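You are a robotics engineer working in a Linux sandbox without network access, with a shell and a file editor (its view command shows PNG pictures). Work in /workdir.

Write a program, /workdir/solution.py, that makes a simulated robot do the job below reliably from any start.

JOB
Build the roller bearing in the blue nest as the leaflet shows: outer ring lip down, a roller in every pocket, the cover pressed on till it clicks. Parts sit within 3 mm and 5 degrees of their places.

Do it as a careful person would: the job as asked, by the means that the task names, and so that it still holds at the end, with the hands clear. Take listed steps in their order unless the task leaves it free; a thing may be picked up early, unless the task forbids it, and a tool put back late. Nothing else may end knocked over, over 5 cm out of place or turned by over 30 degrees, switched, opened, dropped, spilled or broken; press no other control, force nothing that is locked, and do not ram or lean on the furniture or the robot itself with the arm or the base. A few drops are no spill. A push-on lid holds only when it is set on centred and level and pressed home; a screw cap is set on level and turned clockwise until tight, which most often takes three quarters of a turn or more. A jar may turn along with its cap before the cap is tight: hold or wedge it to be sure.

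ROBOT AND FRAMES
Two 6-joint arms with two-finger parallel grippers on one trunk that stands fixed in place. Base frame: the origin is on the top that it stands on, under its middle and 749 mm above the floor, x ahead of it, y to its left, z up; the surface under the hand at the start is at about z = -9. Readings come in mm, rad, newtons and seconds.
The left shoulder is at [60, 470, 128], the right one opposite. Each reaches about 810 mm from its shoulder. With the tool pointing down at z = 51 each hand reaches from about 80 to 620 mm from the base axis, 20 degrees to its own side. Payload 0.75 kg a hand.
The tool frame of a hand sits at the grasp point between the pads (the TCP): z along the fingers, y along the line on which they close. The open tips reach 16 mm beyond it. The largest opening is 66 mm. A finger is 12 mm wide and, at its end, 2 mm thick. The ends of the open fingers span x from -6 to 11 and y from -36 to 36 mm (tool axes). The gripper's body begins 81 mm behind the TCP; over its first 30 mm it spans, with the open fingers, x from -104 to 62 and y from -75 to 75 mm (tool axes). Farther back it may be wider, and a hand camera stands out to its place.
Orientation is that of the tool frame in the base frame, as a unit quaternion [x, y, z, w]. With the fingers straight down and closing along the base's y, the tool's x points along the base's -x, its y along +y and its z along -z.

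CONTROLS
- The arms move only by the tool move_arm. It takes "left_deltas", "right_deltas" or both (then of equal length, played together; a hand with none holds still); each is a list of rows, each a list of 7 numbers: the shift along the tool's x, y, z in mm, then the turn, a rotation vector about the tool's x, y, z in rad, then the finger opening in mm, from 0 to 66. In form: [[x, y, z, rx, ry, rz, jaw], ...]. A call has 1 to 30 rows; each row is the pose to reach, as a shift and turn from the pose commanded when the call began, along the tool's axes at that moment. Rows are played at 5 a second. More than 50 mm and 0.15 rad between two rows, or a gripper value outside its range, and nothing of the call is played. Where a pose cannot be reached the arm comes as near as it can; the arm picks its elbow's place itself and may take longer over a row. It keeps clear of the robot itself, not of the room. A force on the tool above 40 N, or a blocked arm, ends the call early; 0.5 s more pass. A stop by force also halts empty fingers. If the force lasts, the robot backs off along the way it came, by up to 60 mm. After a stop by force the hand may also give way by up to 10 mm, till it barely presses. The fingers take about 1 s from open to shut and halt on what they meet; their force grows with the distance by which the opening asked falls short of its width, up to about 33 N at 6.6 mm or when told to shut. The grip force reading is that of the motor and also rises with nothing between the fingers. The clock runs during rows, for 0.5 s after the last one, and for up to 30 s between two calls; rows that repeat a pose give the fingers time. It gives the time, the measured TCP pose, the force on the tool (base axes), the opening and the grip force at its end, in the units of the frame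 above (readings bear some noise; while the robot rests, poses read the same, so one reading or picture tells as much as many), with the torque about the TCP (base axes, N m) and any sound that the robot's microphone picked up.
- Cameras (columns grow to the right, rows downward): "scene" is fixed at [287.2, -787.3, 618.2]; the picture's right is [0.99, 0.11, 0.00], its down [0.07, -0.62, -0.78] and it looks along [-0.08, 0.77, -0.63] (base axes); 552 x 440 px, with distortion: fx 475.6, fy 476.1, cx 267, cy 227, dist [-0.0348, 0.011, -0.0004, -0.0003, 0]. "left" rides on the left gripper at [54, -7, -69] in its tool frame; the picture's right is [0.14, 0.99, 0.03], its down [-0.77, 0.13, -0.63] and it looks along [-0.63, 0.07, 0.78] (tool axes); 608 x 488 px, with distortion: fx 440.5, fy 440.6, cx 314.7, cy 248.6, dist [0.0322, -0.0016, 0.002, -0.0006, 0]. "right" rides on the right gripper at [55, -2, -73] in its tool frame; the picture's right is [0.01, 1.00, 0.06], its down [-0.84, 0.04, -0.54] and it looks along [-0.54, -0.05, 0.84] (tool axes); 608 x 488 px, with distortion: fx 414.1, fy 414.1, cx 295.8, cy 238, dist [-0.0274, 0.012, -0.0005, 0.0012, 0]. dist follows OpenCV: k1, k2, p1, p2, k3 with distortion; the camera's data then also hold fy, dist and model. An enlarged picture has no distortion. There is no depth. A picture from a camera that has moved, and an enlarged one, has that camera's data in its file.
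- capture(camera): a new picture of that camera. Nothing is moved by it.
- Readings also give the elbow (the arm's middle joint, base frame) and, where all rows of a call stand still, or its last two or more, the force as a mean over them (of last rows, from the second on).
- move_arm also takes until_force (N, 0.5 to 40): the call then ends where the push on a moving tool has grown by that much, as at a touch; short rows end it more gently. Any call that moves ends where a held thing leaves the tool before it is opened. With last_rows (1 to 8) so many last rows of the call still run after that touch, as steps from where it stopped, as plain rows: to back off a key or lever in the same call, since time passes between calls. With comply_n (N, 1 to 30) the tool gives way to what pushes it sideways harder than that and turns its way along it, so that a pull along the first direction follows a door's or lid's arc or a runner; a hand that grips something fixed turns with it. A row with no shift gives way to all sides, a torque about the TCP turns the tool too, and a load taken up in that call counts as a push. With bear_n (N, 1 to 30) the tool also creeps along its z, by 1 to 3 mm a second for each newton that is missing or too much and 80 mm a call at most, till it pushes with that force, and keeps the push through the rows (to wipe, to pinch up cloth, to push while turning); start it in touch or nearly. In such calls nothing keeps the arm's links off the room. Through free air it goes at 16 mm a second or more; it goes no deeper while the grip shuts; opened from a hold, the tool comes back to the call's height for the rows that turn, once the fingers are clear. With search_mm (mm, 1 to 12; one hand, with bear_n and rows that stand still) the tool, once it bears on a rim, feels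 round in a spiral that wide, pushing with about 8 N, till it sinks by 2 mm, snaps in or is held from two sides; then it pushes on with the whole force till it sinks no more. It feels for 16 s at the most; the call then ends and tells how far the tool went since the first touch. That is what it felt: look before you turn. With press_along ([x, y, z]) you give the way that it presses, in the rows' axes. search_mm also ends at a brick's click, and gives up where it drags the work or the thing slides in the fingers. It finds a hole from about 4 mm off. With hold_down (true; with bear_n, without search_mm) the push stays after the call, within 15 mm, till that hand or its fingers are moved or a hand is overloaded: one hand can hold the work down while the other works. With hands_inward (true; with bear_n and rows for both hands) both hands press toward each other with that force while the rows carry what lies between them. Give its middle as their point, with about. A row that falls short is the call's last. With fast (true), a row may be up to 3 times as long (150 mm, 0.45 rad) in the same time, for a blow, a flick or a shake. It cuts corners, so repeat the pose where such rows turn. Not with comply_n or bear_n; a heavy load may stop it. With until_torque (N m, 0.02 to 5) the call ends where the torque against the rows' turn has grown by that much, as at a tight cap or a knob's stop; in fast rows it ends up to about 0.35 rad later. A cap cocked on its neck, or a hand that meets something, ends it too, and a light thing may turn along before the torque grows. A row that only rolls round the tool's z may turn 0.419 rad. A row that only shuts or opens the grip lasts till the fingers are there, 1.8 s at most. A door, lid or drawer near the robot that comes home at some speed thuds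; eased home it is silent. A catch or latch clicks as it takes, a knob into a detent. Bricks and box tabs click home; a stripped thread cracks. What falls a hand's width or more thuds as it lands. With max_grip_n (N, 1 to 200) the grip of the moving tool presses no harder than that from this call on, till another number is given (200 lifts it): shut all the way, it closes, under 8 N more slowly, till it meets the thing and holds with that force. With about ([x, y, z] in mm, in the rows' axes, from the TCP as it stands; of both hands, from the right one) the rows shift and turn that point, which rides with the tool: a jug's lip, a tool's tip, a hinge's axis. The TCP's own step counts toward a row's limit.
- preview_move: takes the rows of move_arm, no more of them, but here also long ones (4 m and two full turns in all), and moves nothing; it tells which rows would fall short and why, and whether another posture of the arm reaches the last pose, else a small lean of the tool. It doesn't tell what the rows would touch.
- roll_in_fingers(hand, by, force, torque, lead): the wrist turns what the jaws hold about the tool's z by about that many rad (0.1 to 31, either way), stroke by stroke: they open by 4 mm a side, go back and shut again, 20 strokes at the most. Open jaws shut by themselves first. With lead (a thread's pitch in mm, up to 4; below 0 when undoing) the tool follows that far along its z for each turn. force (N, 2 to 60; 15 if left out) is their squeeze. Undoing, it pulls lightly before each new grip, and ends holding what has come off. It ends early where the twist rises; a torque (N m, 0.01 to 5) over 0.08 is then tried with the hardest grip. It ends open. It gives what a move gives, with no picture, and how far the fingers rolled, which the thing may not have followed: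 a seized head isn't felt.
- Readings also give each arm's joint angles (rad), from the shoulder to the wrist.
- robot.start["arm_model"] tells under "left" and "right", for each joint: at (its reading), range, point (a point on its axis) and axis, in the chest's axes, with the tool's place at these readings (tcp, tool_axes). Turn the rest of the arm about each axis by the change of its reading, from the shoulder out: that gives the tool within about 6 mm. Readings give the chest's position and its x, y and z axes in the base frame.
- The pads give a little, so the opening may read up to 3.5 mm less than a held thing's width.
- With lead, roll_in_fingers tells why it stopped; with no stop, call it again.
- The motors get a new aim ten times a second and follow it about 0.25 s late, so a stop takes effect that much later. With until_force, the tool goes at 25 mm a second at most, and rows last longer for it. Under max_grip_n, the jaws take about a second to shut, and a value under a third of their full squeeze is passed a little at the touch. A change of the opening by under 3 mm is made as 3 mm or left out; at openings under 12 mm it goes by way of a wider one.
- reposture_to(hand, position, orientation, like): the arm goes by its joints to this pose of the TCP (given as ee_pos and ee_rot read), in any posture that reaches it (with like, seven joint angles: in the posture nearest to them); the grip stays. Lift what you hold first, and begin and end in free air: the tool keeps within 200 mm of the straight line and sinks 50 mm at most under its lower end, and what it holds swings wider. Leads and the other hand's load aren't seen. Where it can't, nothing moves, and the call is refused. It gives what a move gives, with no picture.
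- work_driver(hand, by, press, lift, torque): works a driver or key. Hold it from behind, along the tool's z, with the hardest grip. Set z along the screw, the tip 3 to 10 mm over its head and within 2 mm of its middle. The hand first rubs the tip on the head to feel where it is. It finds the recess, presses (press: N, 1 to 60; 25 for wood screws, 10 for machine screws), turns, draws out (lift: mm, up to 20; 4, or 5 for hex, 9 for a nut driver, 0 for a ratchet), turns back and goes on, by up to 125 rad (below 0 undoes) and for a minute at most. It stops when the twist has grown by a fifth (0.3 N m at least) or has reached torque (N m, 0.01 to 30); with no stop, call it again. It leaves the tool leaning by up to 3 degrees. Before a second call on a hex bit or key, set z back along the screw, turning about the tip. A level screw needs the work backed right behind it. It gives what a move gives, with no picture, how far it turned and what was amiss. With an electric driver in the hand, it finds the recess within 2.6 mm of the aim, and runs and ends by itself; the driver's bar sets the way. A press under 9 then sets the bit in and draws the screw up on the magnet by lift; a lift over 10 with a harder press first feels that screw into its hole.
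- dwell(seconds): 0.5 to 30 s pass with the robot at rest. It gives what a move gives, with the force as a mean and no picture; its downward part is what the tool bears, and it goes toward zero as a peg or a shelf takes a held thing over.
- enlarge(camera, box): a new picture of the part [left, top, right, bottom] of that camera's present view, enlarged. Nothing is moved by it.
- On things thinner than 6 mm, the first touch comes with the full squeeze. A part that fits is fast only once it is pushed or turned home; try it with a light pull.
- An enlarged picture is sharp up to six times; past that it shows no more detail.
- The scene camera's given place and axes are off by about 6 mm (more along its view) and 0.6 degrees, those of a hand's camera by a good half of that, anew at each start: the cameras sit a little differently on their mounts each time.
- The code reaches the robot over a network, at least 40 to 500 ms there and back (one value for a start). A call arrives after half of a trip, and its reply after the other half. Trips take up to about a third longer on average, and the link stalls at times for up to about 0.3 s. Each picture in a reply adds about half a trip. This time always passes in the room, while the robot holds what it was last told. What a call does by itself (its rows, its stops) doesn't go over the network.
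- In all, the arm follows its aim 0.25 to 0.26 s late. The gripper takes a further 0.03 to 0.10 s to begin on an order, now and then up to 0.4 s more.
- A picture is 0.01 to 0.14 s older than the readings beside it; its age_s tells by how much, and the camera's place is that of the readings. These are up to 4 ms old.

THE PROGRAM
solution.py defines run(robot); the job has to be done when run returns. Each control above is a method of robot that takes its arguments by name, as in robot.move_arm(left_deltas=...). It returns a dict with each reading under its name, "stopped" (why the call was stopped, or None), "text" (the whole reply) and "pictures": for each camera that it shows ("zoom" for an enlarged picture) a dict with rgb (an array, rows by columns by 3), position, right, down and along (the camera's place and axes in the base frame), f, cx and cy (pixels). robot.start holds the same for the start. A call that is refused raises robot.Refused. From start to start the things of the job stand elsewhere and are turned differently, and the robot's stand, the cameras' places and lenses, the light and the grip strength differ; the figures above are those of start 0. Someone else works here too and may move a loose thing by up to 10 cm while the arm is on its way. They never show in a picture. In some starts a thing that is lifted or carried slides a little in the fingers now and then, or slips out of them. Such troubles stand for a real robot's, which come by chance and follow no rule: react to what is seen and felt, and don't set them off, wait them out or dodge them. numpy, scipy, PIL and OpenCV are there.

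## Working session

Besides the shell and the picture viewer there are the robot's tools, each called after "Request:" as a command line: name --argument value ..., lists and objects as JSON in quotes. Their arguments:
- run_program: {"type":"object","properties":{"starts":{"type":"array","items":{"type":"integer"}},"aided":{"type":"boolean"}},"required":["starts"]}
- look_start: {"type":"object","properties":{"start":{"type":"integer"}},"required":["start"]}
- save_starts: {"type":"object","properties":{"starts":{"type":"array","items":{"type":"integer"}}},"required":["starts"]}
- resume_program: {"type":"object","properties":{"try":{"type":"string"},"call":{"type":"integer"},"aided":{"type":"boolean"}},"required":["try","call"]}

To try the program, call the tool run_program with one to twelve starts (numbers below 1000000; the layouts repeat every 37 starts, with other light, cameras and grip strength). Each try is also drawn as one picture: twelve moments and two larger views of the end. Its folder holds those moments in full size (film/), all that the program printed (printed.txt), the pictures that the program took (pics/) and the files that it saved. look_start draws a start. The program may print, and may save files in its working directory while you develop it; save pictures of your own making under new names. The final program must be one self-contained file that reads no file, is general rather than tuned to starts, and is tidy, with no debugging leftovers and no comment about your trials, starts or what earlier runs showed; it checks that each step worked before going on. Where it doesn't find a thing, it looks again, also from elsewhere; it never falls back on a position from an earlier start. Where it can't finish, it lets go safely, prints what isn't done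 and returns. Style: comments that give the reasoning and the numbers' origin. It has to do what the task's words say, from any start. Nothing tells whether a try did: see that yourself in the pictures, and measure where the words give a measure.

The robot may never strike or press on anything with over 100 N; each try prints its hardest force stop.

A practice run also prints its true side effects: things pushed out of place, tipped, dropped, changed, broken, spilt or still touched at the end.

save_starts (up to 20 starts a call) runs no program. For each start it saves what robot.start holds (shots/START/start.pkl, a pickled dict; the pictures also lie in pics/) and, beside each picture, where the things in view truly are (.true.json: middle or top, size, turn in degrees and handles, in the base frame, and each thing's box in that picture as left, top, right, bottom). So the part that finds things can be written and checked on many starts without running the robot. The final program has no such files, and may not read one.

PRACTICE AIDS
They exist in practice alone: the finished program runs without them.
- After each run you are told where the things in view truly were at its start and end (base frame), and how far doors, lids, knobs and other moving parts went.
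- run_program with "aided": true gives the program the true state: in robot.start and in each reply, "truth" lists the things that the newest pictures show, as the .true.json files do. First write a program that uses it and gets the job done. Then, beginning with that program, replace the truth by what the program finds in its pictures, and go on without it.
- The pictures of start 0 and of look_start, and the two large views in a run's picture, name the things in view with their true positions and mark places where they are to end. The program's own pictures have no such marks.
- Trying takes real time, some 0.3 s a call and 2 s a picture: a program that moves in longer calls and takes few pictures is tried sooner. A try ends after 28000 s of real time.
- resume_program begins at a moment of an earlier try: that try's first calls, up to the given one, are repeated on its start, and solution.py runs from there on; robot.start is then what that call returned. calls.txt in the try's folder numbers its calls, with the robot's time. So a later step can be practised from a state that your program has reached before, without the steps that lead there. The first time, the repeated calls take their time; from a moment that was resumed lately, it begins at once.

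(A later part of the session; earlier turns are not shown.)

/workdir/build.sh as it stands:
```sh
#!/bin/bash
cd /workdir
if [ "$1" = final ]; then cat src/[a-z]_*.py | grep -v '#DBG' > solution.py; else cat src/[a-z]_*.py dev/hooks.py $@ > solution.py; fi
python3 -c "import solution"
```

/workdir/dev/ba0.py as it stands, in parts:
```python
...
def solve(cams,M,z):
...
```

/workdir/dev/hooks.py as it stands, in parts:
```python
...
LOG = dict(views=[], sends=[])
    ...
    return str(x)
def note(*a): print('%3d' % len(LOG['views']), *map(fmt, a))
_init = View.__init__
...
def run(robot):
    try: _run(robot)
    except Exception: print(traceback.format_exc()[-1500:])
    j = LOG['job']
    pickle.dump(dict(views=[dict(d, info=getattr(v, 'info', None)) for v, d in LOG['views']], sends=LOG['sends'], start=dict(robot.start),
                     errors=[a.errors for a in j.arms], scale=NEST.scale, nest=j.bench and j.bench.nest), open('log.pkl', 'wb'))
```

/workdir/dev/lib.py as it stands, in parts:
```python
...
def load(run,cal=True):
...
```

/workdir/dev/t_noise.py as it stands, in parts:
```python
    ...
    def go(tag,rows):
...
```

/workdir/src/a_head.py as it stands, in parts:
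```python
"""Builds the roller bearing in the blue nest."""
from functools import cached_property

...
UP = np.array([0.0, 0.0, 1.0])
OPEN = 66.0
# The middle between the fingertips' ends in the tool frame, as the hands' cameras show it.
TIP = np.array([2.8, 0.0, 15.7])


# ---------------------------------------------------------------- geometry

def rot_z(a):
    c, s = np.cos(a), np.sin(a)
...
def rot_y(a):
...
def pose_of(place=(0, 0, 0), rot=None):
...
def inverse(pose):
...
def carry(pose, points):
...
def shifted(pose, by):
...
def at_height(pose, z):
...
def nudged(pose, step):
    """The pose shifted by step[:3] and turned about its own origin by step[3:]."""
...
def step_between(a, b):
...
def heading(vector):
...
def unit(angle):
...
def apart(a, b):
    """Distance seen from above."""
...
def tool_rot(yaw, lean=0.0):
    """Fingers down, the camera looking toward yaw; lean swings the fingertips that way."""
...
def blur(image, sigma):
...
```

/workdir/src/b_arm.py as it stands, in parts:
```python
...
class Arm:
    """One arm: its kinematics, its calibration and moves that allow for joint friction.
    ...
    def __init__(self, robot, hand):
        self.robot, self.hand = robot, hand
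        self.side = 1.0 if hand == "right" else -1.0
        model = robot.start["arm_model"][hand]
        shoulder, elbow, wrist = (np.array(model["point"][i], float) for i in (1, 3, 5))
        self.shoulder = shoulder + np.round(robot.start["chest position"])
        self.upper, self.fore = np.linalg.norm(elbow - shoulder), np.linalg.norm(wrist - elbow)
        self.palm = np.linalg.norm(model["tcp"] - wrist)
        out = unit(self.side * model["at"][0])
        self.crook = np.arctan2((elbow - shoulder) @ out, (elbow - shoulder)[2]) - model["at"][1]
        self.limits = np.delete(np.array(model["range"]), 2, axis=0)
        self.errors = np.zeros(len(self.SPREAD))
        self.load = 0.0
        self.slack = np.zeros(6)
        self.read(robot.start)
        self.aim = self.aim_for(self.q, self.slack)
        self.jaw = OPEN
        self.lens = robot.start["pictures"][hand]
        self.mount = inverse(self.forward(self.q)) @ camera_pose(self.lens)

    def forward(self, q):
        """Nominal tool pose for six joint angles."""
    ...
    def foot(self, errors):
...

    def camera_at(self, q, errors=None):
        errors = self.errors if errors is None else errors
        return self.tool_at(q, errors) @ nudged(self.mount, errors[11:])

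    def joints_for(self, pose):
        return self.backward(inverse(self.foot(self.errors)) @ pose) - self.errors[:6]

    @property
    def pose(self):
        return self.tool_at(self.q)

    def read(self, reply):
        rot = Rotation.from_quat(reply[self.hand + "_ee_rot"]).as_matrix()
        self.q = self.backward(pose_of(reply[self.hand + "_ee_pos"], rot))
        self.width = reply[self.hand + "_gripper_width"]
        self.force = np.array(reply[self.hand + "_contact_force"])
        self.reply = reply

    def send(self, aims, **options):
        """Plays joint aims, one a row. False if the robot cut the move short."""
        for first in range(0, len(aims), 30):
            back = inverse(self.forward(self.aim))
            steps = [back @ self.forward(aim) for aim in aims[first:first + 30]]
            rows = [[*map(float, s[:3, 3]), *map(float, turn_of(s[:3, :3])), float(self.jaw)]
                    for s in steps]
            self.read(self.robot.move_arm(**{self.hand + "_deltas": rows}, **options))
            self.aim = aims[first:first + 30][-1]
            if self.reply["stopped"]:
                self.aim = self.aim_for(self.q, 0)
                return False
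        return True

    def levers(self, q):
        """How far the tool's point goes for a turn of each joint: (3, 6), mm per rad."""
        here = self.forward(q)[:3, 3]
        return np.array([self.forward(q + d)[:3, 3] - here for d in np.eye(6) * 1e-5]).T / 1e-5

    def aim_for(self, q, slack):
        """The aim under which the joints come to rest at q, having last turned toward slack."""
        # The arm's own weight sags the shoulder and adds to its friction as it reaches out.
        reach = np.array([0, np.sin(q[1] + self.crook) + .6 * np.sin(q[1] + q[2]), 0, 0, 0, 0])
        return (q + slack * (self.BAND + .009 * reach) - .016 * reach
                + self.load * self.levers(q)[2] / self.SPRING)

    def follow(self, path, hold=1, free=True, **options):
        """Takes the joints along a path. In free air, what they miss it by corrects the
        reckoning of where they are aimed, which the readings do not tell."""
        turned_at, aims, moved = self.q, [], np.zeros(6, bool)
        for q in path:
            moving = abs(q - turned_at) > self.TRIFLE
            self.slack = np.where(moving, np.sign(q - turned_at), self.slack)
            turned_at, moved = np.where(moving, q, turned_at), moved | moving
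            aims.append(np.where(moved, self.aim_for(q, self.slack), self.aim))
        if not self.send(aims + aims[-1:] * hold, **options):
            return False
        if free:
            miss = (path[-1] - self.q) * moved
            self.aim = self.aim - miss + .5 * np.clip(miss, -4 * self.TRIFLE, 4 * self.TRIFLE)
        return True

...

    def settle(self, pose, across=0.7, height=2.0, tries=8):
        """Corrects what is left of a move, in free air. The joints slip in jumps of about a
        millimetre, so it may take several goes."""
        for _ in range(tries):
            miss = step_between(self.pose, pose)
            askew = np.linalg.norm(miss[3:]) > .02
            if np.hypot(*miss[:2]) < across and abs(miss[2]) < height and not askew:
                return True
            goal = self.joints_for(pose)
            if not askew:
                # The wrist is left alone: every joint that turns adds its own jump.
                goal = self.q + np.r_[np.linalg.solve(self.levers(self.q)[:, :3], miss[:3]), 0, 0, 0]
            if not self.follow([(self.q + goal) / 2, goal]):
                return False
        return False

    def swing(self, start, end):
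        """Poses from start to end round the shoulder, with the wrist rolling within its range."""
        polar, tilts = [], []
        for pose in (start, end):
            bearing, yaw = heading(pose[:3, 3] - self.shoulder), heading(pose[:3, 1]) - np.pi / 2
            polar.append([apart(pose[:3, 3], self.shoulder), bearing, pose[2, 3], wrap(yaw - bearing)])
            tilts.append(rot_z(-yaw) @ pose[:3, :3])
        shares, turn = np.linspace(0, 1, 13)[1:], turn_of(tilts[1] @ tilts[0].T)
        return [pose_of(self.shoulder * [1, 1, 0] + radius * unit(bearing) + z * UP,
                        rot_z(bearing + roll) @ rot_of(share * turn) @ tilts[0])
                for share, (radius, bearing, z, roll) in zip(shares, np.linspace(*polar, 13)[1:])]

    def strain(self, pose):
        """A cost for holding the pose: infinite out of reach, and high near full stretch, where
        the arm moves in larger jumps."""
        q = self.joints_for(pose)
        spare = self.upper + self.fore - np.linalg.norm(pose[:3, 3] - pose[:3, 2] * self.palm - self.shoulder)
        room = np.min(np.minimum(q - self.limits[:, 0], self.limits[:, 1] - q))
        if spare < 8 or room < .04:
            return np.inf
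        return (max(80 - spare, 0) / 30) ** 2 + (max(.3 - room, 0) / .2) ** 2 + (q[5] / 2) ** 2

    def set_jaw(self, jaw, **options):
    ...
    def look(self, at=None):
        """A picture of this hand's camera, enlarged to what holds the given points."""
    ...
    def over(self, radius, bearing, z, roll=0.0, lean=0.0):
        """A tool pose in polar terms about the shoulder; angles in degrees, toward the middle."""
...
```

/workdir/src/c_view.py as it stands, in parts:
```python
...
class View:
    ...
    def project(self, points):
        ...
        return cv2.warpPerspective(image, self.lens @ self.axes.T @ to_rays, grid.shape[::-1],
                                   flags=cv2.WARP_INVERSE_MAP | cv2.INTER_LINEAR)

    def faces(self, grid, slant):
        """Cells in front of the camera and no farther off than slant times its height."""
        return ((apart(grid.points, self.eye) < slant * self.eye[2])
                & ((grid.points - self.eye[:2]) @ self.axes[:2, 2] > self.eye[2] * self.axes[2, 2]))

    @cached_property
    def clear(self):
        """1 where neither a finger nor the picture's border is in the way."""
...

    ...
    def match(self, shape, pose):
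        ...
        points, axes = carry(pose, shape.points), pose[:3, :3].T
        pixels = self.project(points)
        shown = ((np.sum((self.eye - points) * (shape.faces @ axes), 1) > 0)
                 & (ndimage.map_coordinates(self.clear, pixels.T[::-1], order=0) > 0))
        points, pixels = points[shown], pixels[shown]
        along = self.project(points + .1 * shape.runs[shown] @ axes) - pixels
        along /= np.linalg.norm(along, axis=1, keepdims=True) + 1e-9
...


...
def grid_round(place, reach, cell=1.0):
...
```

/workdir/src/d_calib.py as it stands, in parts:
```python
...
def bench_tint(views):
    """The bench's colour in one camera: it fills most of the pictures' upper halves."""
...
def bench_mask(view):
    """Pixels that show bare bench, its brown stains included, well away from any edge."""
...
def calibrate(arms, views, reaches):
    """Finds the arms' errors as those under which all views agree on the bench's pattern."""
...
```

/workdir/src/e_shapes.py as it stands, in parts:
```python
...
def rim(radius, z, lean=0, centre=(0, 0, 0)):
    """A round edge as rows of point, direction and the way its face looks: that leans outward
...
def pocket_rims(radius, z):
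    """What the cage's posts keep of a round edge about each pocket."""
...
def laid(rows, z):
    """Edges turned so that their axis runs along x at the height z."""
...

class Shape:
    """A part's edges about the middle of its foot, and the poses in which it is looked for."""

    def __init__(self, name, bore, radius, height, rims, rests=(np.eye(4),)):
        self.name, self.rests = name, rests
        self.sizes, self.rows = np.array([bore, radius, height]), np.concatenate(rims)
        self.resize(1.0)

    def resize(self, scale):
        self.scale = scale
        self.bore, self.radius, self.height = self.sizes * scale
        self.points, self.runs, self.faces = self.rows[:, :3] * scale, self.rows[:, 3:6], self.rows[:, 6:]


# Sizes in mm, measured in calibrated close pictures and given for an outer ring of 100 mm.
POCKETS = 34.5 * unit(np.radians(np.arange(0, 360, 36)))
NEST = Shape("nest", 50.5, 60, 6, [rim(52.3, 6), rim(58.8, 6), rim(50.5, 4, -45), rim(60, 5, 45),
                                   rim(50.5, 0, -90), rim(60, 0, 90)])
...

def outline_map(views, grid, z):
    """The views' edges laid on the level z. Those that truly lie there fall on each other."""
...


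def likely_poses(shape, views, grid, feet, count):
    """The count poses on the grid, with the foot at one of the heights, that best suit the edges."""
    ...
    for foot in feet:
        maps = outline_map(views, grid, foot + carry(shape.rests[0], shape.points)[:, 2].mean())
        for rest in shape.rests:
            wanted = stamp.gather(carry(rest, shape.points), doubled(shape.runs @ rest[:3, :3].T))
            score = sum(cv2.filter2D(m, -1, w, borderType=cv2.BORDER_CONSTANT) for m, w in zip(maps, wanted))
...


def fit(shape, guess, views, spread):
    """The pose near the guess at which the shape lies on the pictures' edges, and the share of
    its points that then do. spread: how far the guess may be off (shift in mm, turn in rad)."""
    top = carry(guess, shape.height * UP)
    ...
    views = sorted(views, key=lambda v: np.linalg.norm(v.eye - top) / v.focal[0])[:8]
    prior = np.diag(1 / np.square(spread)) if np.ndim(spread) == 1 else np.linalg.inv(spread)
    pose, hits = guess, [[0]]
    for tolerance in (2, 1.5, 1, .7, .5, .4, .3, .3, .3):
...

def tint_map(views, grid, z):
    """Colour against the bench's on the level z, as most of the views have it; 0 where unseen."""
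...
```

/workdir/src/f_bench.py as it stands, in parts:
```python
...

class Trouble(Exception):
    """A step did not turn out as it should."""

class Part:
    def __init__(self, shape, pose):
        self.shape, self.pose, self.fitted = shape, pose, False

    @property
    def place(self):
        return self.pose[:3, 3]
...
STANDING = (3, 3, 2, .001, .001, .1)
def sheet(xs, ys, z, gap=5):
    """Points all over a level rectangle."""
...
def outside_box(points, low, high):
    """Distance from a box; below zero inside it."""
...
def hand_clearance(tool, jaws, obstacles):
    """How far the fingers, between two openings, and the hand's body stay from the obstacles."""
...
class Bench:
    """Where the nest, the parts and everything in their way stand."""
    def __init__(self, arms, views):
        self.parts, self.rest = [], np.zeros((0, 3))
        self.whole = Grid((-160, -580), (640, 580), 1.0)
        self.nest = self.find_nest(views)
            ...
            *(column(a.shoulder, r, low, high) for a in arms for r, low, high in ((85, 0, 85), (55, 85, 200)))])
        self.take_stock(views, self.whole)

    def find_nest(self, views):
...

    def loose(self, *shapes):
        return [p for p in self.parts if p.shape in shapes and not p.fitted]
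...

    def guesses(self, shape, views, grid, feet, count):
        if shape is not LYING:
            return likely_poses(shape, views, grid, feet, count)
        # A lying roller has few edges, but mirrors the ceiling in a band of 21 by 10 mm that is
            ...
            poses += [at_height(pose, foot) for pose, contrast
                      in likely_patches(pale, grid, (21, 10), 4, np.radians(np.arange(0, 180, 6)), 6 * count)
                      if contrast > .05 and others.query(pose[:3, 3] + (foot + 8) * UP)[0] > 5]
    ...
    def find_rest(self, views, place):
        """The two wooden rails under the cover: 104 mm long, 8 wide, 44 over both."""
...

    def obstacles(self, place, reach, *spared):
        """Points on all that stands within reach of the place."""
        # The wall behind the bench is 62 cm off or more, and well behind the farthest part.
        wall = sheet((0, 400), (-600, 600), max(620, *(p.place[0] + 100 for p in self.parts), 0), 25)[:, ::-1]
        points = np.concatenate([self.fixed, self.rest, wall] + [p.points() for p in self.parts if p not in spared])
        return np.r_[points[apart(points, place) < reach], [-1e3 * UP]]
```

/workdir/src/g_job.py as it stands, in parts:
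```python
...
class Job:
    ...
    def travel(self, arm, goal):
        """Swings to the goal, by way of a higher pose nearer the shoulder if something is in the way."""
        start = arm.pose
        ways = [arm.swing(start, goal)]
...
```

View /workdir/tmp/m1.png

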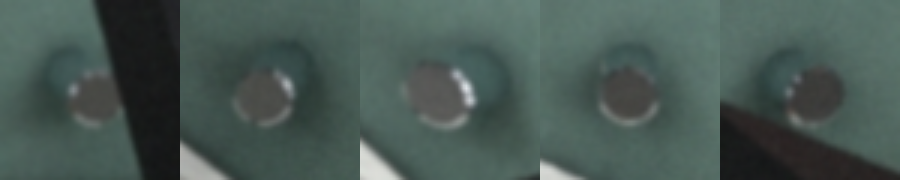

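```bash
cd /workdir && cp -r src tmp/src_v1 && python3 - <<'E'
import re
def sub(f,a,b):
    s=open(f).read(); assert s.count(a)==1,(f,a,s.count(a)); open(f,'w').write(s.replace(a,b))
def between(f,a,b,new):
    s=open(f).read(); i=s.index(a); j=s.index(b,i); open(f,'w').write(s[:i]+new+s[j:])

sub('src/a_head.py','from functools import cached_property','from collections import namedtuple\nfrom functools import cached_property')
sub('src/a_head.py','''TIP = np.array([2.8, 0.0, 15.7])
''','''TIP = np.array([2.8, 0.0, 15.7])


class Trouble(Exception):
    """A step did not turn out as it should."""
''')
f='src/b_arm.py'
sub(f,'''        self.load = 0.0
''','''        # The part in the fingers, and its pose in the tool frame.
        self.part, self.hold = None, None
''')
sub(f,'''    def read(self, reply):''','''    @property
    def point(self):
        """The point that matters, in the tool frame: the held part's foot, else the fingertips."""
        return self.hold[:3, 3] if self.part else TIP

    def miss(self, pose):
        """The shift of that point and the turn that would bring the tool to the pose."""
        return step_between(self.pose @ pose_of(self.point), pose @ pose_of(self.point))

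    def read(self, reply):''')
sub(f,'''                self.aim = self.aim_for(self.q, 0)
                return False
        return True
''','''                self.aim = self.aim_for(self.q, 0)
                break
        # The thinnest thing held is 7 mm thick.
        if self.part and (self.width < 3 or "left the tool" in (self.reply["stopped"] or "")):
            name, self.part = self.part.shape.name, None
            raise Trouble(f"the {name} slipped out of the fingers")
        return not self.reply["stopped"]
''')
between(f,'    def levers(self, q):','    def follow(','''    def levers(self, q):
        """How far the point that matters goes for a turn of each joint: (3, 6), mm per rad."""
        here = carry(self.forward(q), self.point)
        return np.array([carry(self.forward(q + d), self.point) - here for d in np.eye(6) * 1e-5]).T / 1e-5

    def aim_for(self, q, slack, push=0.0):
        """The aim under which the joints come to rest at q, having last turned toward slack,
        and push down with that force."""
        # The arm's own weight sags the shoulder and adds to its friction as it reaches out.
        reach = np.array([0, np.sin(q[1] + self.crook) + .6 * np.sin(q[1] + q[2]), 0, 0, 0, 0])
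        lift = (self.part.shape.weight if self.part else 0) - push
        return q + slack * (self.BAND + .009 * reach) - .016 * reach + lift * self.levers(q)[2] / self.SPRING

''')
between(f,'    def settle(','    def swing(','''    def settle(self, pose, across=0.7, height=2.0, tries=10):
        """Corrects what is left of a move, in free air. The joints slip in jumps of about a
        millimetre, so it may take several goes. It gives up where something blocks the way."""
        before, stalls = np.inf, 0
        for left in range(tries, -1, -1):
            miss = self.miss(pose)
            far, askew = np.linalg.norm(miss[:3]), np.linalg.norm(miss[3:]) > .025
            if np.hypot(*miss[:2]) < across and abs(miss[2]) < height and not askew:
                return True
            before, stalls = far, stalls + 1 if far > 3.5 and abs(before - far) < .2 * far else 0
            goal = self.joints_for(pose)
            if not askew:
                # The wrist is left alone, and the height if it will do: each joint adds its own jump.
                miss[2] *= abs(miss[2]) > .7 * height
                goal = self.q + np.r_[np.linalg.solve(self.levers(self.q)[:, :3], miss[:3]), 0, 0, 0]
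            if not left or stalls == 2 or not self.follow([(self.q + goal) / 2, goal]):
                return False

    def bear(self, pose, push, circle=0.0):
        """Pushes down at the pose with that force, while the wrist leads the fingertips once
        round a circle of that radius. The force is shared out among the joints' springs; an aim
        straight below the pose would make the fingers skid."""
        aim = self.aim_for(self.joints_for(pose), 0, push)
        rounds = [aim + np.r_[0, 0, 0, way] * circle / self.palm for way in unit(np.linspace(0, 8, 12)) if circle]
        return self.send([*np.linspace(self.aim, aim, 4)[1:], *rounds, aim, aim])

''')
sub(f,'''        the arm moves in larger jumps."""''','''        the arm moves in larger jumps and its friction can read as a force that stops it."""''')
sub(f,'(max(80 - spare, 0) / 30) ** 2','(max(100 - spare, 0) / 27) ** 2')

f='src/e_shapes.py'
between(f,'class Shape:','    def resize(','''class Shape:
    """A part's sizes, its weight (N, by its volume) and its edges about the middle of its foot.
    It looks the same after a turn by period degrees, or after any turn if that is 0."""

    def __init__(self, name, bore, radius, height, weight, rims, period=0):
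        self.name, self.weight, self.period = name, weight, period
        self.sizes, self.rows = np.array([bore, radius, height]), np.concatenate(rims)
        self.resize(1.0)

''')
sub(f,'''self.rows[:, 3:6], self.rows[:, 6:]
''','''self.rows[:, 3:6], self.rows[:, 6:]
        return self
''')
between(f,'NEST = Shape(','def outline_map','''NEST = Shape("nest", 50.5, 60, 6, 0, [rim(52.3, 6), rim(58.8, 6), rim(50.5, 4, -45), rim(60, 5, 45),
                                      rim(50.5, 0, -90), rim(60, 0, 90)])
OUTER = Shape("outer ring", 42.5, 50, 31, 5.2,
              [rim(43.7, 31), rim(48.8, 31), rim(42.5, 29.8, -45), rim(50, 29.8, 45)])
LIP = Shape("lip", 40.4, 42.5, 2.3, 0, [rim(41.5, 2.3, -90), rim(40.4, 1.3, -90)])
INNER = Shape("inner ring", 19, 26.5, 31, 2.6,
              [rim(20.2, 31), rim(24.8, 31), rim(19, 29.8, -45), rim(26.5, 29, 45)])
COVER = Shape("cover", 29, 42, 4.4, 1.1, [rim(29.3, 4.3), rim(41.3, 4.4), rim(42, 3.5, 45)])
CAGE = Shape("cage", 29, 40, 26.3, 1.9, [pocket_rims(9.25, 26.3), pocket_rims(8.05, 25.1)], 36)
ROLLER = Shape("roller", 0, 7.7, 23, .3, [rim(6.7, 23), rim(7.7, 22, 45)])
# In the fingers a roller also shows the rim of its foot.
LIFTED = Shape("roller", 0, 7.7, 23, .3, [ROLLER.rows, rim(7.7, 1, 90), rim(7.7, 1, 90)])
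LYING = Shape("lying roller", 0, 11.5, 15.4, .3, [laid(rim(r, s * z, 90 - s * lean), 7.7) for s in (-1, 1)
                                                  for r, z, lean in ((6.7, 11.5, 45), (7.7, 10.5, 90))], 180)
SHAPES = NEST, OUTER, LIP, INNER, COVER, CAGE, ROLLER, LIFTED, LYING
# Where each part's foot sits in the bearing, in the order of the leaflet. The cage's floor is 2.5 thick.
SEATS = {OUTER: [0 * UP], CAGE: [0 * UP], ROLLER: list(POCKETS + 2.5 * UP), COVER: [26.3 * UP], INNER: [0 * UP]}


''')
sub(f,'''carry(shape.rests[0], shape.points)[:, 2].mean())
        for rest in shape.rests:
''','''shape.points[:, 2].mean())
        for yaw in range(0, shape.period or 1, shape.period // 12 or 1):
            rest = pose_of(rot=rot_z(np.radians(yaw)))
''')
sub(f,'''    its points that then do. spread: how far the guess may be off (shift in mm, turn in rad)."""''','''    its points that then do. spread: how far the guess may be off along the axes (mm) and about
    them (rad)."""''')
sub(f,'def fit(shape, guess, views, spread):','def fit(shape, guess, views, spread, axes=np.eye(3)):')
sub(f,'''    prior = np.diag(1 / np.square(spread)) if np.ndim(spread) == 1 else np.linalg.inv(spread)
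''','''    prior = np.kron(np.eye(2), axes) / spread
    prior = prior @ prior.T
''')
sub(f,'''def tint_map(''','''def best_fit(shape, guesses, *how):
    return max((fit(shape, guess, *how) for guess in guesses), key=lambda found: found[1])


def tint_map(''')

f='src/f_bench.py'
between(f,'class Trouble','    @property','''class Part:
    def __init__(self, shape, pose, support=1.0):
        self.shape, self.pose, self.support = shape, pose, support
        self.seat = None

''')
sub(f,'''        self.parts, self.rest = [], np.zeros((0, 3))
''','''        # The loose parts, those in the bearing, and where one was wrongly thought to be.
        self.parts, self.fitted, self.ghosts = [], [], []
        self.rest = np.zeros((0, 3))
''')
sub(f,'''        self.take_stock(views, self.whole)
''','''        # Spots to set a part down on: in front of the robot, where the bench's colour shows.
        bare = cv2.blur(np.float32((abs(tint[..., 0] + .05) < .25) & (abs(tint[..., 1]) < .16)), (25, 25)) > .9
        spots = np.pad(grid.points[::10, ::10][bare[::10, ::10]], ((0, 0), (0, 1)))
        self.spots = spots[outside_box(spots[:, :2], np.array([120, -480]), np.array([480, 480])) <= 0]
        self.take_stock(views, self.whole)
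''')
between(f,'    def loose(','    def guesses(','''    def loose(self, shape):
        """The loose parts of that kind, the best seen first."""
        kinds = (ROLLER, LYING) if shape in (ROLLER, LYING) else (shape,)
        return sorted((p for p in self.parts if p.shape in kinds), key=lambda p: -p.support)

    def free_seats(self, shape):
        return [s for s in SEATS[ROLLER if shape is LYING else shape] if all(p.seat is not s for p in self.fitted)]

    def assembly(self):
        """The edges of the nest with what shows of the bearing so far."""
        hidden = () if self.free_seats(COVER) else (CAGE, ROLLER)
        rims = [p.shape.rows + np.r_[p.seat, np.zeros(6)] for p in self.fitted if p.shape not in hidden]
        return Shape("bearing", *OUTER.sizes, 0, rims or [NEST.rows]).resize(NEST.scale)

    def vacant(self, place, radius):
        """False where something else is known to be, whose edges a part could be mistaken in."""
        x, y, _ = carry(inverse(self.leaflet), place)
        return (not (x > -radius and abs(y) < 225 + x / 2) and apart(place, (0, 0)) > 50 + radius
                and all(not p.shape.bore + 3 - radius < apart(place, p.place) < p.shape.radius + radius - 5
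                        and not (p.shape is ROLLER and apart(place, p.place) < 12)
                        for p in self.parts + self.fitted))

    def take_stock(self, views, grid):
        """Finds the loose parts on the grid anew. Doubtful ones are kept, as each is looked at
        closely before it is taken."""
        low, high = grid.points[0, 0] + 10, grid.points[-1, -1] - 10
        self.parts = [p for p in self.parts if outside_box(p.place[:2], low, high) > -p.shape.radius]
        # Heights of the bench, the nest's tabs, a hole of the holder, the nest or rest, the holder.
        for kinds, least in (({OUTER: [0, 12]}, .4), ({COVER: [0, 12]}, .45), ({CAGE: [0, 12]}, .35),
                             ({INNER: [0, 12]}, .45), ({ROLLER: [0, 4, 8, 12, 16], LYING: [0, 13]}, .33)):
            lacking = len(self.free_seats([*kinds][0])) - sum(p.support > .5 for p in self.loose([*kinds][0]))
            found = [Part(shape, *fit(shape, pose, views, STANDING)) for shape, feet in kinds.items() if lacking > 0
                     for pose in self.guesses(shape, views, grid, feet, lacking)
                     if self.vacant(pose[:3, 3], shape.radius)]
            for part in found:
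                part.support -= .15 * sum(apart(part.place, ghost) < 8 for ghost in self.ghosts)
            for part in sorted(found, key=lambda p: -p.support):
                if part.support > least and part.place[2] > -3 and lacking > 0 and self.vacant(part.place, part.shape.radius):
                    lacking -= 1 if part.support > .55 else .4
                    self.parts.append(part)
                    note('found', part.shape.name, part.place, part.support)  #DBG
                    if part.shape is COVER and not len(self.rest):
                        self.find_rest(views, part.place)

''')
sub(f,'''return likely_poses(shape, views, grid, feet, count)''','''return likely_poses(shape, views, grid, feet, 4 + 3 * count)''')
sub(f,'np.arange(0, 180, 6)), 6 * count)','np.arange(0, 180, 6)), 60)')
between(f,'    def obstacles(','        return np.r_[points[apart','''    def obstacles(self, place, reach, *spared):
        """Points on all that stands within reach of the place."""
        parts = [p for p in self.parts + self.fitted if p not in spared]
        # The wall behind the bench is 62 cm off or more, and well behind the farthest part.
        far = max([620] + [p.place[0] + 100 for p in self.parts if p.support > .55])
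        wall = sheet((0, 400), (-600, 600), far, 25)[:, ::-1]
        points = np.concatenate([self.fixed, self.rest, wall] + [p.points() for p in parts])
''')
sub('src/c_view.py','''    @cached_property
    def edges(self):''','''    def shows(self, points):
        return ndimage.map_coordinates(self.clear, self.project(points).T[::-1], order=0) > 0

    @cached_property
    def edges(self):''')
sub('src/c_view.py','''        pixels = self.project(points)
        shown = ((np.sum((self.eye - points) * (shape.faces @ axes), 1) > 0)
                 & (ndimage.map_coordinates(self.clear, pixels.T[::-1], order=0) > 0))
        points, pixels = points[shown], pixels[shown]
''','''        shown = (np.sum((self.eye - points) * (shape.faces @ axes), 1) > 0) & self.shows(points)
        points = points[shown]
        pixels = self.project(points)
''')
open('dev/ed.py','w').write('''def sub(f,a,b):
    f='/workdir/src/'+f+'.py'; s=open(f).read(); assert s.count(a)==1,(f,a,s.count(a)); open(f,'w').write(s.replace(a,b))
def between(f,a,b,new):
    f='/workdir/src/'+f+'.py'; s=open(f).read(); assert s.count(a)==1,(f,a,s.count(a)); i=s.index(a); j=s.index(b,i) if b else len(s); open(f,'w').write(s[:i]+new+s[j:])
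''')
E
rm src/g_job.py
cat > src/g_plan.py <<'E'

# ---------------------------------------------------------------- planning

# Height at which fingers and loads travel: over the finished bearing's 45 mm.
TRAVEL = 60.0
# How far below its top the fingertips take each part (mm).
DEPTHS = {OUTER: 18, CAGE: 8, ROLLER: 8, COVER: 6, INNER: 9, LYING: 11}
# The fingers open by this much more than the part's width, to take it and to let it go.
GAP_TAKING, GAP_LEAVING = 13, 8

# A grip is the tool's pose in the part's frame; a move takes the part from one pose to another.
Grip = namedtuple("Grip", "tool width cost")
Move = namedtuple("Move", "cost arm grip start goal")


def grip_at(tips, yaw, lean, width, cost=0):
    return Grip(pose_of(tips, tool_rot(*np.radians([yaw, lean]))) @ pose_of(-TIP), width, cost)


def grips_of(shape):
    """Grips astride the part or astride its wall. Leaning extends the reach and avoids things."""
    z, wall = shape.height - DEPTHS[shape], shape.radius - shape.bore
    ways = [(0, 0, 2 * shape.radius, 0)] * int(2 * shape.radius < OPEN)
    if shape.bore:
        ways += [(side * (shape.bore + wall / 2), 0, wall, 2 * len(ways)) for side in (-1, 1)]
    if shape is LYING:
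        ways = [(0, 0, shape.height, 0), (0, 90, 2 * shape.radius, 1)]
    return [grip_at((0, y, z), yaw, lean, width, cost + (lean / 13) ** 2)
            for lean in (0, 12, -12, 24, -24, 34) for y, yaw, width, cost in ways]


def tips_at(tool, z):
    return shifted(tool, UP * (z - carry(tool, TIP)[2]))


def drawn_back(tool):
    """The tool drawn back along the fingers to where its camera sees what it is about to take."""
    z = carry(tool, TIP)[2]
    return shifted(tool, tool[:3, 2] * (max(TRAVEL + 5, z + 35) - z) / tool[2, 2])


def awkwardness(arm, tool, jaws, obstacles):
    """How ill the pose suits: for reach, on the way to it too, and for room round the hand."""
    strain = arm.strain(tool)
    if np.isinf(strain):
        return strain
    strain = max(strain, arm.strain(tips_at(tool, TRAVEL + 20)), arm.strain(drawn_back(tool)))
    fingers, body = hand_clearance(tool, jaws, obstacles)
    return strain + (max(7 - fingers, 0) / 2) ** 2 + (max(25 - body, 0) / 5) ** 2


def best_turn(arm, grip, gap, poses, obstacles):
    """The least awkward of the part's poses, with its cost."""
    jaws = (grip.width, min(grip.width + gap, OPEN))
    return min(((awkwardness(arm, pose @ grip.tool, jaws, obstacles), pose) for pose in poses),
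               key=lambda option: option[0])


def alike(shape, pose):
    """Poses in which the part looks the same."""
    return [pose @ pose_of(rot=rot_z(np.radians(yaw))) for yaw in range(0, 360, shape.period or 9)]


def plan(bench, arms, part, grips, goals):
    """The cheapest move of the part to one of the goals (cost and pose), turned any way there."""
    best = Move(np.inf, *[None] * 4)
    here = bench.obstacles(part.place, 240, part)
    theres = [bench.obstacles(goal[:3, 3], 240, part, *bench.fitted * int(apart(goal[:3, 3], bench.nest[:3, 3]) < 50))
              for _, goal in goals]
    for grip in grips:
        for arm in (a for a in arms if grip.cost < best.cost):
            taking, start = best_turn(arm, grip, GAP_TAKING, alike(part.shape, part.pose), here)
            for (extra, goal), there in zip(goals, theres):
                # The nearer the goal is to the shoulder, the more exactly the arm moves.
                cost = grip.cost + taking + extra + apart(goal[:3, 3], arm.shoulder) / 200
                if cost < best.cost:
                    turns = [nudged(goal, np.r_[0, 0, 0, UP * yaw]) for yaw in np.radians(range(0, 360, 18))]
                    setting, goal = best_turn(arm, grip, GAP_LEAVING, turns, there)
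                    if cost + 1.5 * setting < best.cost:
                        best = Move(cost + 1.5 * setting, arm, grip, start, goal)
    return best


def parking_spots(bench, arms, part):
    """Free spots of the bench with their costs: best is where the nest's nearer arm reaches well."""
    arm = min(arms, key=lambda a: apart(a.shoulder, bench.nest[:3, 3]))
    room = cKDTree(bench.obstacles(part.place, np.inf, part)[:, :2]).query(bench.spots[:, :2])[0] - part.shape.radius
    costs = ((np.maximum(45 - room, 0) / 15) ** 2 + apart(bench.spots, part.place) / 200
             + (np.maximum(apart(bench.spots, arm.shoulder) - 480, 0) / 30) ** 2)
    spots = []
    for i in np.argsort(costs):
        if room[i] > 15 and all(apart(bench.spots[i], spot) > 50 for _, spot in spots):
            spots.append((costs[i], bench.spots[i]))
    return spots[:16]


def plan_aside(bench, arms, part):
    """A move of the part to a free spot of the bench."""
    goals = [(cost, pose_of(spot)) for cost, spot in parking_spots(bench, arms, part)]
    return plan(bench, arms, part, grips_of(part.shape), goals)


def plan_upright(bench, arms, part):
    """A move that stands a lying roller up: it is taken with the hand leaning one way and set
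    down with it leaning the other. The bench leaves room for 78 degrees, and the roller, which
    topples only from 30 degrees on, rights itself for the rest."""
    tilt = rot_y(np.radians(78))
    lowest = np.min(LYING.points @ tilt[2])
    goals = [(cost, pose_of(spot - lowest * UP, tilt)) for cost, spot in parking_spots(bench, arms, part)]
    return plan(bench, arms, part, [grip_at((0, 0, 5), 0, 42, LYING.height)], goals)

E
cat > src/h_job.py <<'E'

# ---------------------------------------------------------------- the job

# Poses as Arm.over takes them. The survey covers each arm's side of the bench from above the
# leaflet's reach; the turned looks at its end tell the wrist's errors from the camera's.
HOME = (230, 10, 250)
SURVEY = ([(200, b, 240, 0, -30) for b in (-15, 25, 65, 105, 140)]
          + [(270, b, 240, 0, -10) for b in (115, 88, 62, 36, 10, -15)]
          + [(350, -5, 240), (360, 15, 240), (390, 35, 240), (380, 55, 240, 0, -5), (380, 75, 240, 0, -5),
             (460, 65, 240), (460, 48, 240, 0, 5), (440, 60, 180, 70, -10), (380, 50, 160, 140),
             (380, 60, 150, 0, 15), (420, 65, 180, -70, -10), (400, 55, 160, -140)])
# Poses to choose from for later looks, once it is known what stands in the way.
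LOOKOUTS = [(radius, bearing, 210, 0, lean) for bearing in range(-20, 145, 10)
            for radius in (200, 260, 320, 380, 440, 490) for lean in (-30, -12, 5)]


class Job:
    def __init__(self, robot):
        self.arms = [Arm(robot, hand) for hand in ("left", "right")]
        self.arm, self.bench, self.clicked = self.arms[0], None, False
        self.unused = np.ones(2 * len(LOOKOUTS))

    # ------------------------------------------------------------ getting about

    def use(self, arm):
        """One arm works at a time; the other waits at its own side."""
        if arm is not self.arm:
            self.go_home()
            self.arm = arm
        return arm

    def go_home(self):
        self.travel(self.arm.over(*HOME))

    def travel(self, goal):
        """Swings to the goal, by way of a higher pose nearer the shoulder if something is in the
        way. The joints' friction can read as a force and stop it; then it goes on more slowly."""
        arm = self.arm

        def room(way):
            return min(12, *(min(hand_clearance(p, (0, arm.jaw), self.bench.obstacles(p[:3, 3], 250)))
                             - 50 * np.isinf(arm.strain(p)) for p in way[:-1])) if self.bench else 12

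        for speed in (150, 80, 40):
            ways = [arm.swing(arm.pose, goal)]
            if room(ways[0]) < 12:
                vias = [arm.over(radius, 60, z) for z in (170, 240) for radius in (330, 250)]
                ways = sorted(ways + [arm.swing(arm.pose, v) + arm.swing(v, goal) for v in vias], key=room, reverse=True)
                note('  way', [room(w) for w in ways])  #DBG
            if arm.move(*ways[0], speed=speed):
                return
        raise Trouble("the arm's way is blocked")

    def rise(self):
        """Straight up, till the fingertips or what they hold are at the height for travel."""
        arm = self.arm
        up = shifted(arm.pose, UP * max(TRAVEL - carry(arm.pose, arm.point)[2], 0))
        arm.move(up, speed=60)
        arm.settle(up, 6, 5, 3)

    # ------------------------------------------------------------ looking

    def get_bearings(self):
        views = []
        for self.arm in self.arms:
            self.go_home()
        for self.arm in self.arms:
            for pose in SURVEY:
                self.arm.move(self.arm.over(*pose))
                views.append(self.arm.look())
            self.arm.bench_tint = bench_tint(views[-len(SURVEY):])
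            self.arm.sample = views[-1]
            self.go_home()
        for view in views:
            view.bare = bench_mask(view)
        calibrate(self.arms, views, (24, 12, 4))
        self.bench = Bench(self.arms, views)

    def look_round(self, grid, count):
        """Takes stock of the grid from the lookouts that together show it best, preferring
        those that have not been used yet."""
        spots = np.pad(grid.points[::20, ::20].reshape(-1, 2), ((0, 0), (0, 1))) + 20 * UP
        lookouts, sights, eyes = [(arm, arm.over(*pose)) for arm in self.arms for pose in LOOKOUTS], [], []
        obstacles = self.bench.obstacles(spots[0], np.inf)
        obstacles = obstacles[obstacles[:, 2] > 100]
        for arm, pose in lookouts:
            to_sample = arm.sample.tool @ inverse(pose)
            eyes.append(carry(inverse(to_sample), arm.sample.eye))
            safe = arm.strain(pose) < 3 and min(hand_clearance(pose, (0, OPEN), obstacles)) > 30
            slant = apart(spots, eyes[-1]) / eyes[-1][2]
            sights.append(safe * arm.sample.shows(carry(to_sample, spots)) * np.clip(1.3 - slant, 0, .8))
        need, worth, chosen = np.ones(len(spots)), self.unused.copy(), []
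        for _ in range(count):
            chosen.append(np.argmax(worth * (sights @ need)))
            need *= 1 - .7 * sights[chosen[-1]]
            worth *= np.minimum(apart(eyes, eyes[chosen[-1]]) / 90, 1)
        self.unused[chosen] *= .7
        views = []
        for i in sorted(chosen, key=lambda i: (lookouts[i][0] is not self.arm, i)):
            self.use(lookouts[i][0]).jaw = OPEN
            self.travel(lookouts[i][1])
            views.append(self.arm.look(spots))
        self.bench.take_stock(views, grid)

    def find(self, shape):
        """A loose part of that kind; the whole bench is searched again if none is known."""
        if not self.bench.loose(shape):
            self.look_round(self.bench.whole, 30)
        if not self.bench.loose(shape):
            raise Trouble(f"no loose {shape.name} was found")
        return self.bench.loose(shape)[0]

    def confirm(self, part):
        """Measures the part from just above it, and makes sure that it is still there."""
        view = self.arm.look(part.points())
        pose, support = fit(part.shape, part.pose, [view], (3, 3, .02, .001, .001, .1 if part.shape.period else .001))
        note('  see', pose[:3, 3] - part.place, support)  #DBG
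        if support < (.65 if part.shape.bore else .55):
            self.bench.ghosts.append(part.place)
            self.bench.parts.remove(part)
            raise Trouble(f"the {part.shape.name} is not where it was seen")
        if part.shape is OUTER: note('  lip', fit(LIP, pose, [view], (.3, .3, .3, .001, .001, .001))[1])  #DBG
        part.pose = pose

    def check_hold(self, view):
        """Measures the held part in the fingers, where it may have slid and turned between the pads."""
        arm, axes = self.arm, view.tool[:3, :3]
        shape = LIFTED if arm.part.shape is ROLLER else arm.part.shape
        pose, support = fit(shape, view.tool @ arm.hold, [view], (.4, .4, .2, .005, .005, .005), axes)
        slides = [pose_of(TIP + [x, 0, z], rot_y(turn)) @ pose_of(-TIP)
                  for x in (-3, 0, 3) for z in (-3, 0, 3, 6) for turn in (-.12, 0, .12)]
        slid, better = best_fit(shape, [view.tool @ s @ arm.hold for s in slides], [view], (2, .5, 2, .02, .08, .02), axes)
        note('  hold', arm.width, *(x for p, s in ((pose, support), (slid, better)) for x in (step_between(arm.hold, inverse(view.tool) @ p) * [1, 1, 1, 57, 57, 57], s)))  #DBG
        view.info = (arm.part.shape.name, arm.hold)  #DBG
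        if max(support, better) < .4:
            raise Trouble(f"the {shape.name} is askew in the fingers")
        arm.hold = inverse(view.tool) @ (slid if better > support + .12 else pose)

    def inspect(self, part):
        """Looks at a part in the bearing: its pose, and its shift and turn from its seat."""
        arm, bench, shape = self.arm, self.bench, part.shape
        self.rise()
        arm.jaw = OPEN
        # This puts the bearing in the middle of the picture, between the open fingers.
        self.travel(pose_of(carry(bench.nest, OUTER.height * UP), arm.pose[:3, :3]) @ pose_of((30, 0, -52)))
        view = arm.look(carry(bench.nest, OUTER.points))
        nest, held_up = fit(bench.assembly(), bench.nest, [view], (1, 1, .02, .001, .001, .03))
        if shape is CAGE:
            nest[:3, :3] = rot_z(heading(part.pose[:3, 0]))
        seat = nest @ pose_of(part.seat * NEST.scale)
        spread = (.3, .3, 2, .001, .001, .001) if shape is ROLLER else (2, 2, 2, .03, .03, .1 if shape.period else .001)
        pose, support = best_fit(shape, [shifted(seat, z * UP) for z in range(0, 25, 3)], [view], spread)
        note('  inspect', step_between(bench.nest, nest)[[0, 1, 5]] * [1, 1, 57], held_up, step_between(seat, pose) * [1, 1, 1, 57, 57, 57], support)  #DBG
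        if support < .5:
            raise Trouble(f"the {shape.name} is not in its seat")
        bench.nest = pose_of(nest[:3, 3], rot_z(heading((pose if shape is CAGE else nest)[:3, 0])))
        return pose, step_between(seat, pose)

    # ------------------------------------------------------------ taking and leaving

    def take(self, part, move):
        if np.isinf(move.cost):
            self.bench.ghosts.append(part.place)
            self.bench.parts.remove(part)
            raise Trouble(f"the {part.shape.name} is out of reach")
        arm, grip, part.pose = self.use(move.arm), move.grip, move.start
        note('TAKE', part.shape.name, part.place, '->', move.goal[:3, 3], arm.hand, move.cost, 'lean', -np.degrees(np.arcsin(grip.tool[2, 0])), 'roll', [np.degrees(arm.joints_for(p @ grip.tool)[5]).round() for p in (part.pose, move.goal)])  #DBG
        arm.jaw = OPEN
        self.travel(drawn_back(part.pose @ grip.tool))
        self.confirm(part)
        tool = part.pose @ grip.tool
        arm.jaw = min(grip.width + GAP_TAKING, OPEN)
        above = shifted(tool, UP * (DEPTHS[part.shape] + 8))
        arm.move(at_height(tool, arm.pose[2, 3]), above, speed=60)
        arm.settle(above, 1.5, 3)
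        arm.move(tool, speed=30, free=False)
        ok = arm.settle(tool, 1, 1.3)
        note('  at grip', ok, -arm.miss(tool) * [1, 1, 1, 57, 57, 57])  #DBG
        if np.linalg.norm(arm.miss(tool)[:3]) > 3.5:
            raise Trouble(f"the fingers do not get round the {part.shape.name}")
        # The closing fingers draw the part to their middle.
        arm.hold = inverse(arm.pose) @ part.pose
        arm.hold[1, 3] = inverse(grip.tool)[1, 3]
        arm.set_jaw(0)
        note('  shut', arm.width - grip.width)  #DBG
        # The pads give, so the opening reads up to 3.5 mm less than the part's width.
        if not -4.5 < arm.width - grip.width < 2:
            raise Trouble(f"the fingers did not close on the {part.shape.name}")
        arm.part = part
        self.bench.parts.remove(part)
        self.rise()

    def let_go(self):
        """Opens the fingers once the arm has stopped bearing the part's weight."""
        arm = self.arm
        heavy, arm.part = arm.part and arm.part.shape is OUTER, None
        if heavy:
            arm.bear(arm.pose, 0)
        arm.set_jaw(arm.width + GAP_LEAVING + 1)

    def put_down(self, pose):
        """Sets the held part down so, as a loose one."""
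        arm, part = self.arm, self.arm.part
        tool = pose @ inverse(arm.hold)
        self.travel(shifted(tool, TRAVEL * UP))
        arm.move(shifted(tool, 6 * UP), speed=50)
        arm.settle(shifted(tool, 6 * UP), 2, 2)
        arm.move(shifted(tool, -UP), speed=15, free=False)
        note('  put down', -arm.miss(tool) * [1, 1, 1, 57, 57, 57])  #DBG
        self.let_go()
        part.pose = pose
        self.bench.parts.append(part)
        self.rise()

    def set_aside(self, part, move):
        self.take(part, move)
        self.put_down(move.goal)
        self.look_round(grid_round(part.place, part.shape.radius + 50), 3)

    # ------------------------------------------------------------ fitting

    def lower(self, tool):
        """Takes the tool down to the pose. The parts' chamfers are too rough to guide them under
        a plain push, so where one catches it is circled under a light load."""
        arm = self.arm
        for push, circle in ((0, 0), (5, 2.5), (6, 4), (8, 5)):
            if circle:
                arm.bear(at_height(tool, arm.pose[2, 3]), push, circle)
                note('    circle', circle, -arm.miss(tool)[:3])  #DBG
            arm.move(tool, speed=15, free=False)
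            note('    lower', rot_z(-arm.side * arm.q[0]) @ -arm.miss(tool)[:3], arm.force)  #DBG
            if arm.miss(tool)[2] > -3:
                return True
        return False

    def set_in(self, goal):
        """Brings the held part to its seat (a pose in the nest's frame), or as near above it as
        the fingers can get, which stay over the outer ring."""
        arm, bench, shape = self.arm, self.bench, self.arm.part.shape
        # The height in the nest at which the part's foot first meets a close fit.
        mouth = {OUTER: NEST.height, ROLLER: CAGE.height, INNER: CAGE.height}.get(shape, OUTER.height)
        for _ in range(4):
            self.travel(at_height(bench.nest @ goal, TRAVEL) @ inverse(arm.hold))
            view = arm.look()
            self.check_hold(view)
            # The nest is measured in the same picture, so that the arm's errors cancel.
            nest, support = fit(bench.assembly(), bench.nest, [view], (1, 1, .02, .001, .001, .003))
            note('  nest', step_between(bench.nest, nest)[[0, 1, 5]] * [1, 1, 57], support)  #DBG
            tool = nest @ goal @ inverse(arm.hold)
            near = shifted(tool, UP * (mouth + 3 - goal[2, 3]))
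            tool = shifted(tool, -1.5 * UP) if shape is OUTER else tips_at(tool, nest[2, 3] + OUTER.height + 2)
            near = at_height(near, max(near[2, 3], tool[2, 3] + 1))
            for pose, across in ((shifted(near, 7 * UP), 1.2), (near, .7)):
                arm.move(pose, speed=30)
                ok = arm.settle(pose, across)
                note('    over', ok, rot_z(-arm.side * arm.q[0]) @ -arm.miss(pose)[:3])  #DBG
            if self.lower(tool):
                if shape in (CAGE, COVER):
                    # These drop the last bit unguided.
                    arm.settle(tool, .6, 3)
                    note('    drop', -arm.miss(tool)[:3])  #DBG
                arm.part.pose = arm.pose @ arm.hold
                return self.let_go()
            self.rise()
        raise Trouble(f"the {shape.name} does not go in")

    def press(self, part, pushes):
        """Presses a part home with the fingertips, evenly on both sides of its bore."""
        shape, bench = part.shape, self.bench
        jaw = min(shape.bore + shape.radius - 1.5, OPEN) if shape.bore else 4
        obstacles = bench.obstacles(part.place, 240, *bench.fitted)
        grip = grip_at(shape.height * UP, 0, 0, jaw)
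        level = pose_of(part.place, bench.nest[:3, :3])
        (_, pose), arm = min(((best_turn(a, grip, 0, alike(shape, level), obstacles), a) for a in self.arms),
                             key=lambda option: option[0][0])
        self.use(arm).jaw = jaw
        above = shifted(pose @ grip.tool, 6 * UP)
        home = pose_of(carry(bench.nest, part.seat * NEST.scale), pose[:3, :3]) @ grip.tool
        self.travel(shifted(above, 15 * UP))
        arm.move(above, speed=30)
        arm.settle(above, 1)
        arm.move(shifted(above, -7 * UP), speed=15, free=False)
        for push, circle in pushes:
            done = arm.bear(at_height(home, arm.pose[2, 3]), push, circle)
            note('    press', push, circle, rot_z(-arm.side * arm.q[0]) @ -arm.miss(home)[:3], arm.miss(home)[3:] * 57, rot_z(-arm.side * arm.q[0]) @ arm.force)  #DBG
            click = "click" in arm.reply["text"].lower()
            self.clicked |= click and shape is COVER
            if click or not done or (shape is not COVER and arm.miss(home)[2] > -.7):
                break
        arm.bear(arm.pose, 0)
        self.rise()

    def fit_in(self, shape):
        """One step toward having another part of this kind in the bearing."""
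        bench, part = self.bench, self.find(shape)
        if part.shape is LYING:
            upright = plan_upright(bench, self.arms, part)
            note('upright costs', upright.cost)  #DBG
            return self.set_aside(part, upright if upright.cost < 20 else plan_aside(bench, self.arms, part))
        seats = bench.free_seats(shape)
        move = plan(bench, self.arms, part, grips_of(shape), [(0, bench.nest @ pose_of(s * NEST.scale)) for s in seats])
        goal = inverse(bench.nest) @ move.goal
        self.take(part, move)
        self.set_in(goal)
        part.seat = min(seats, key=lambda seat: apart(seat, goal[:3, 3]))
        for _ in range(3):
            part.pose, off = self.inspect(part)
            if np.hypot(*off[:2]) < 1.3 and off[2] < 1.6 and np.hypot(*off[3:5]) < .025:
                return bench.fitted.append(part)
            self.press(part, ((6, 3), (8, 4), (10, 5), (14, 3), (20, 3), (26, 0)))
        raise Trouble(f"the {shape.name} does not sit right")

    def clear_nest(self):
        """Rollers that stand in the ring's way are set aside."""
        for _ in range(12):
            self.look_round(grid_round(self.bench.nest[:3, 3], 85), 3)
            inside = [p for p in self.bench.loose(ROLLER)
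                      if apart(p.place, self.bench.nest[:3, 3]) < OUTER.radius + p.shape.radius + 3]
            if not inside:
                return
            self.set_aside(inside[0], plan_aside(self.bench, self.arms, inside[0]))

    def click_cover(self):
        self.press(self.bench.fitted[-1], ((6, 2), (12, 0), (18, 0), (23, 0), (27, 0), (31, 0), (35, 0), (39, 0)))
        self.inspect(self.bench.fitted[-1])
        if not self.clicked:
            note('NO CLICK')  #DBG

    def recover(self):
        """Frees the hand after a step that went wrong, and looks round where it did."""
        arm = self.arm
        place = carry(arm.pose, arm.point)
        if arm.part:
            self.rise()
            self.put_down(arm.part.pose)
        elif arm.jaw == 0:
            self.let_go()
        self.rise()
        self.look_round(grid_round(place, 165), 6)

    def persist(self, step, *arguments):
        for attempt in range(8):
            try:
                if attempt:
                    self.recover()
                return step(*arguments)
            except Trouble as trouble:
                note('TROUBLE', trouble)  #DBG
                last = trouble
        raise last

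    def build(self):
        self.get_bearings()
        self.persist(self.clear_nest)
        for shape in SEATS:
            for _ in range(4 * len(SEATS[shape])):
                if self.bench.free_seats(shape):
                    self.persist(self.fit_in, shape)
            if shape is COVER:
                self.persist(self.click_cover)
        self.go_home()


def run(robot):
    Job(robot).build()
E
python3 - <<'E'
s=open('/workdir/dev/hooks.py').read()
s=s.replace("def note(*a): print('%3d' % len(LOG['views']), *map(fmt, a))","""NOTES = []
def note(*a):
    NOTES.append(' '.join(['%3d' % len(LOG['views']), *map(fmt, a)]))
    open('notes.txt', 'a').write(NOTES[-1] + '\\n')""")
s=s.replace("""    j = LOG['job']
""","""    j = LOG['job']
    print('fitted', j.bench and len(j.bench.fitted), 'click', j.clicked, 'circles', sum(' circle ' in n for n in NOTES), 'presses', sum(' press 6 3' in n for n in NOTES), 'stops', sum('passed its limit' in n for n in NOTES))
    for n in [n for n in NOTES if 'TROUBLE' in n][:8]: print(n.replace('TROUBLE ', ''))
""")
open('/workdir/dev/hooks.py','w').write(s)
E
./build.sh && cat tmp/det4.py
```

```text
import sys,os,warnings; sys.path[:0]=['/workdir/dev']; warnings.simplefilter('ignore')
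from lib import *
for run in [r for r in RUNS if r.split('start')[1] in sys.argv[1:]]:
    D,arms,V=load(run); t=time.time(); B=Bench(arms,V); t=time.time()-t
    keep=B.parts; B.parts=[p for p in keep if p.shape is not LYING]
    L=sorted([fit(LYING,p,V,STANDING) for p in B.guesses(LYING,V,B.whole,[0,13],7) if B.vacant(p[:3,3],11)],key=lambda f:-f[1]); B.parts=keep
    print(run,'%.0fs'%t,[B.lacking(s) for s in (OUTER,CAGE,COVER,INNER,ROLLER)],len(B.loose(LYING)),['%d,%d,%d,%d %.2f'%(*p[:3,3],np.degrees(heading(p[:3,0])),c) for p,c in L[:3]])
    g=grid_round(B.loose(COVER)[0].place,70,.6); St=[]
    for v in V:
        o=v.from_above(v.rgb,g,12).astype(np.float32); ok=(v.from_above(v.clear,g,13)>0)&v.faces(g,1.3); o[~ok]=np.nan; St.append(o)
    im=np.nan_to_num(np.nanmedian(St,0)).astype(np.uint8)
    m=g.gather(B.rest,np.ones((len(B.rest),1)))[0]>0; im[m]=255
    cv2.imwrite(f'/workdir/tmp/b_{run}.png',im[...,::-1])
```

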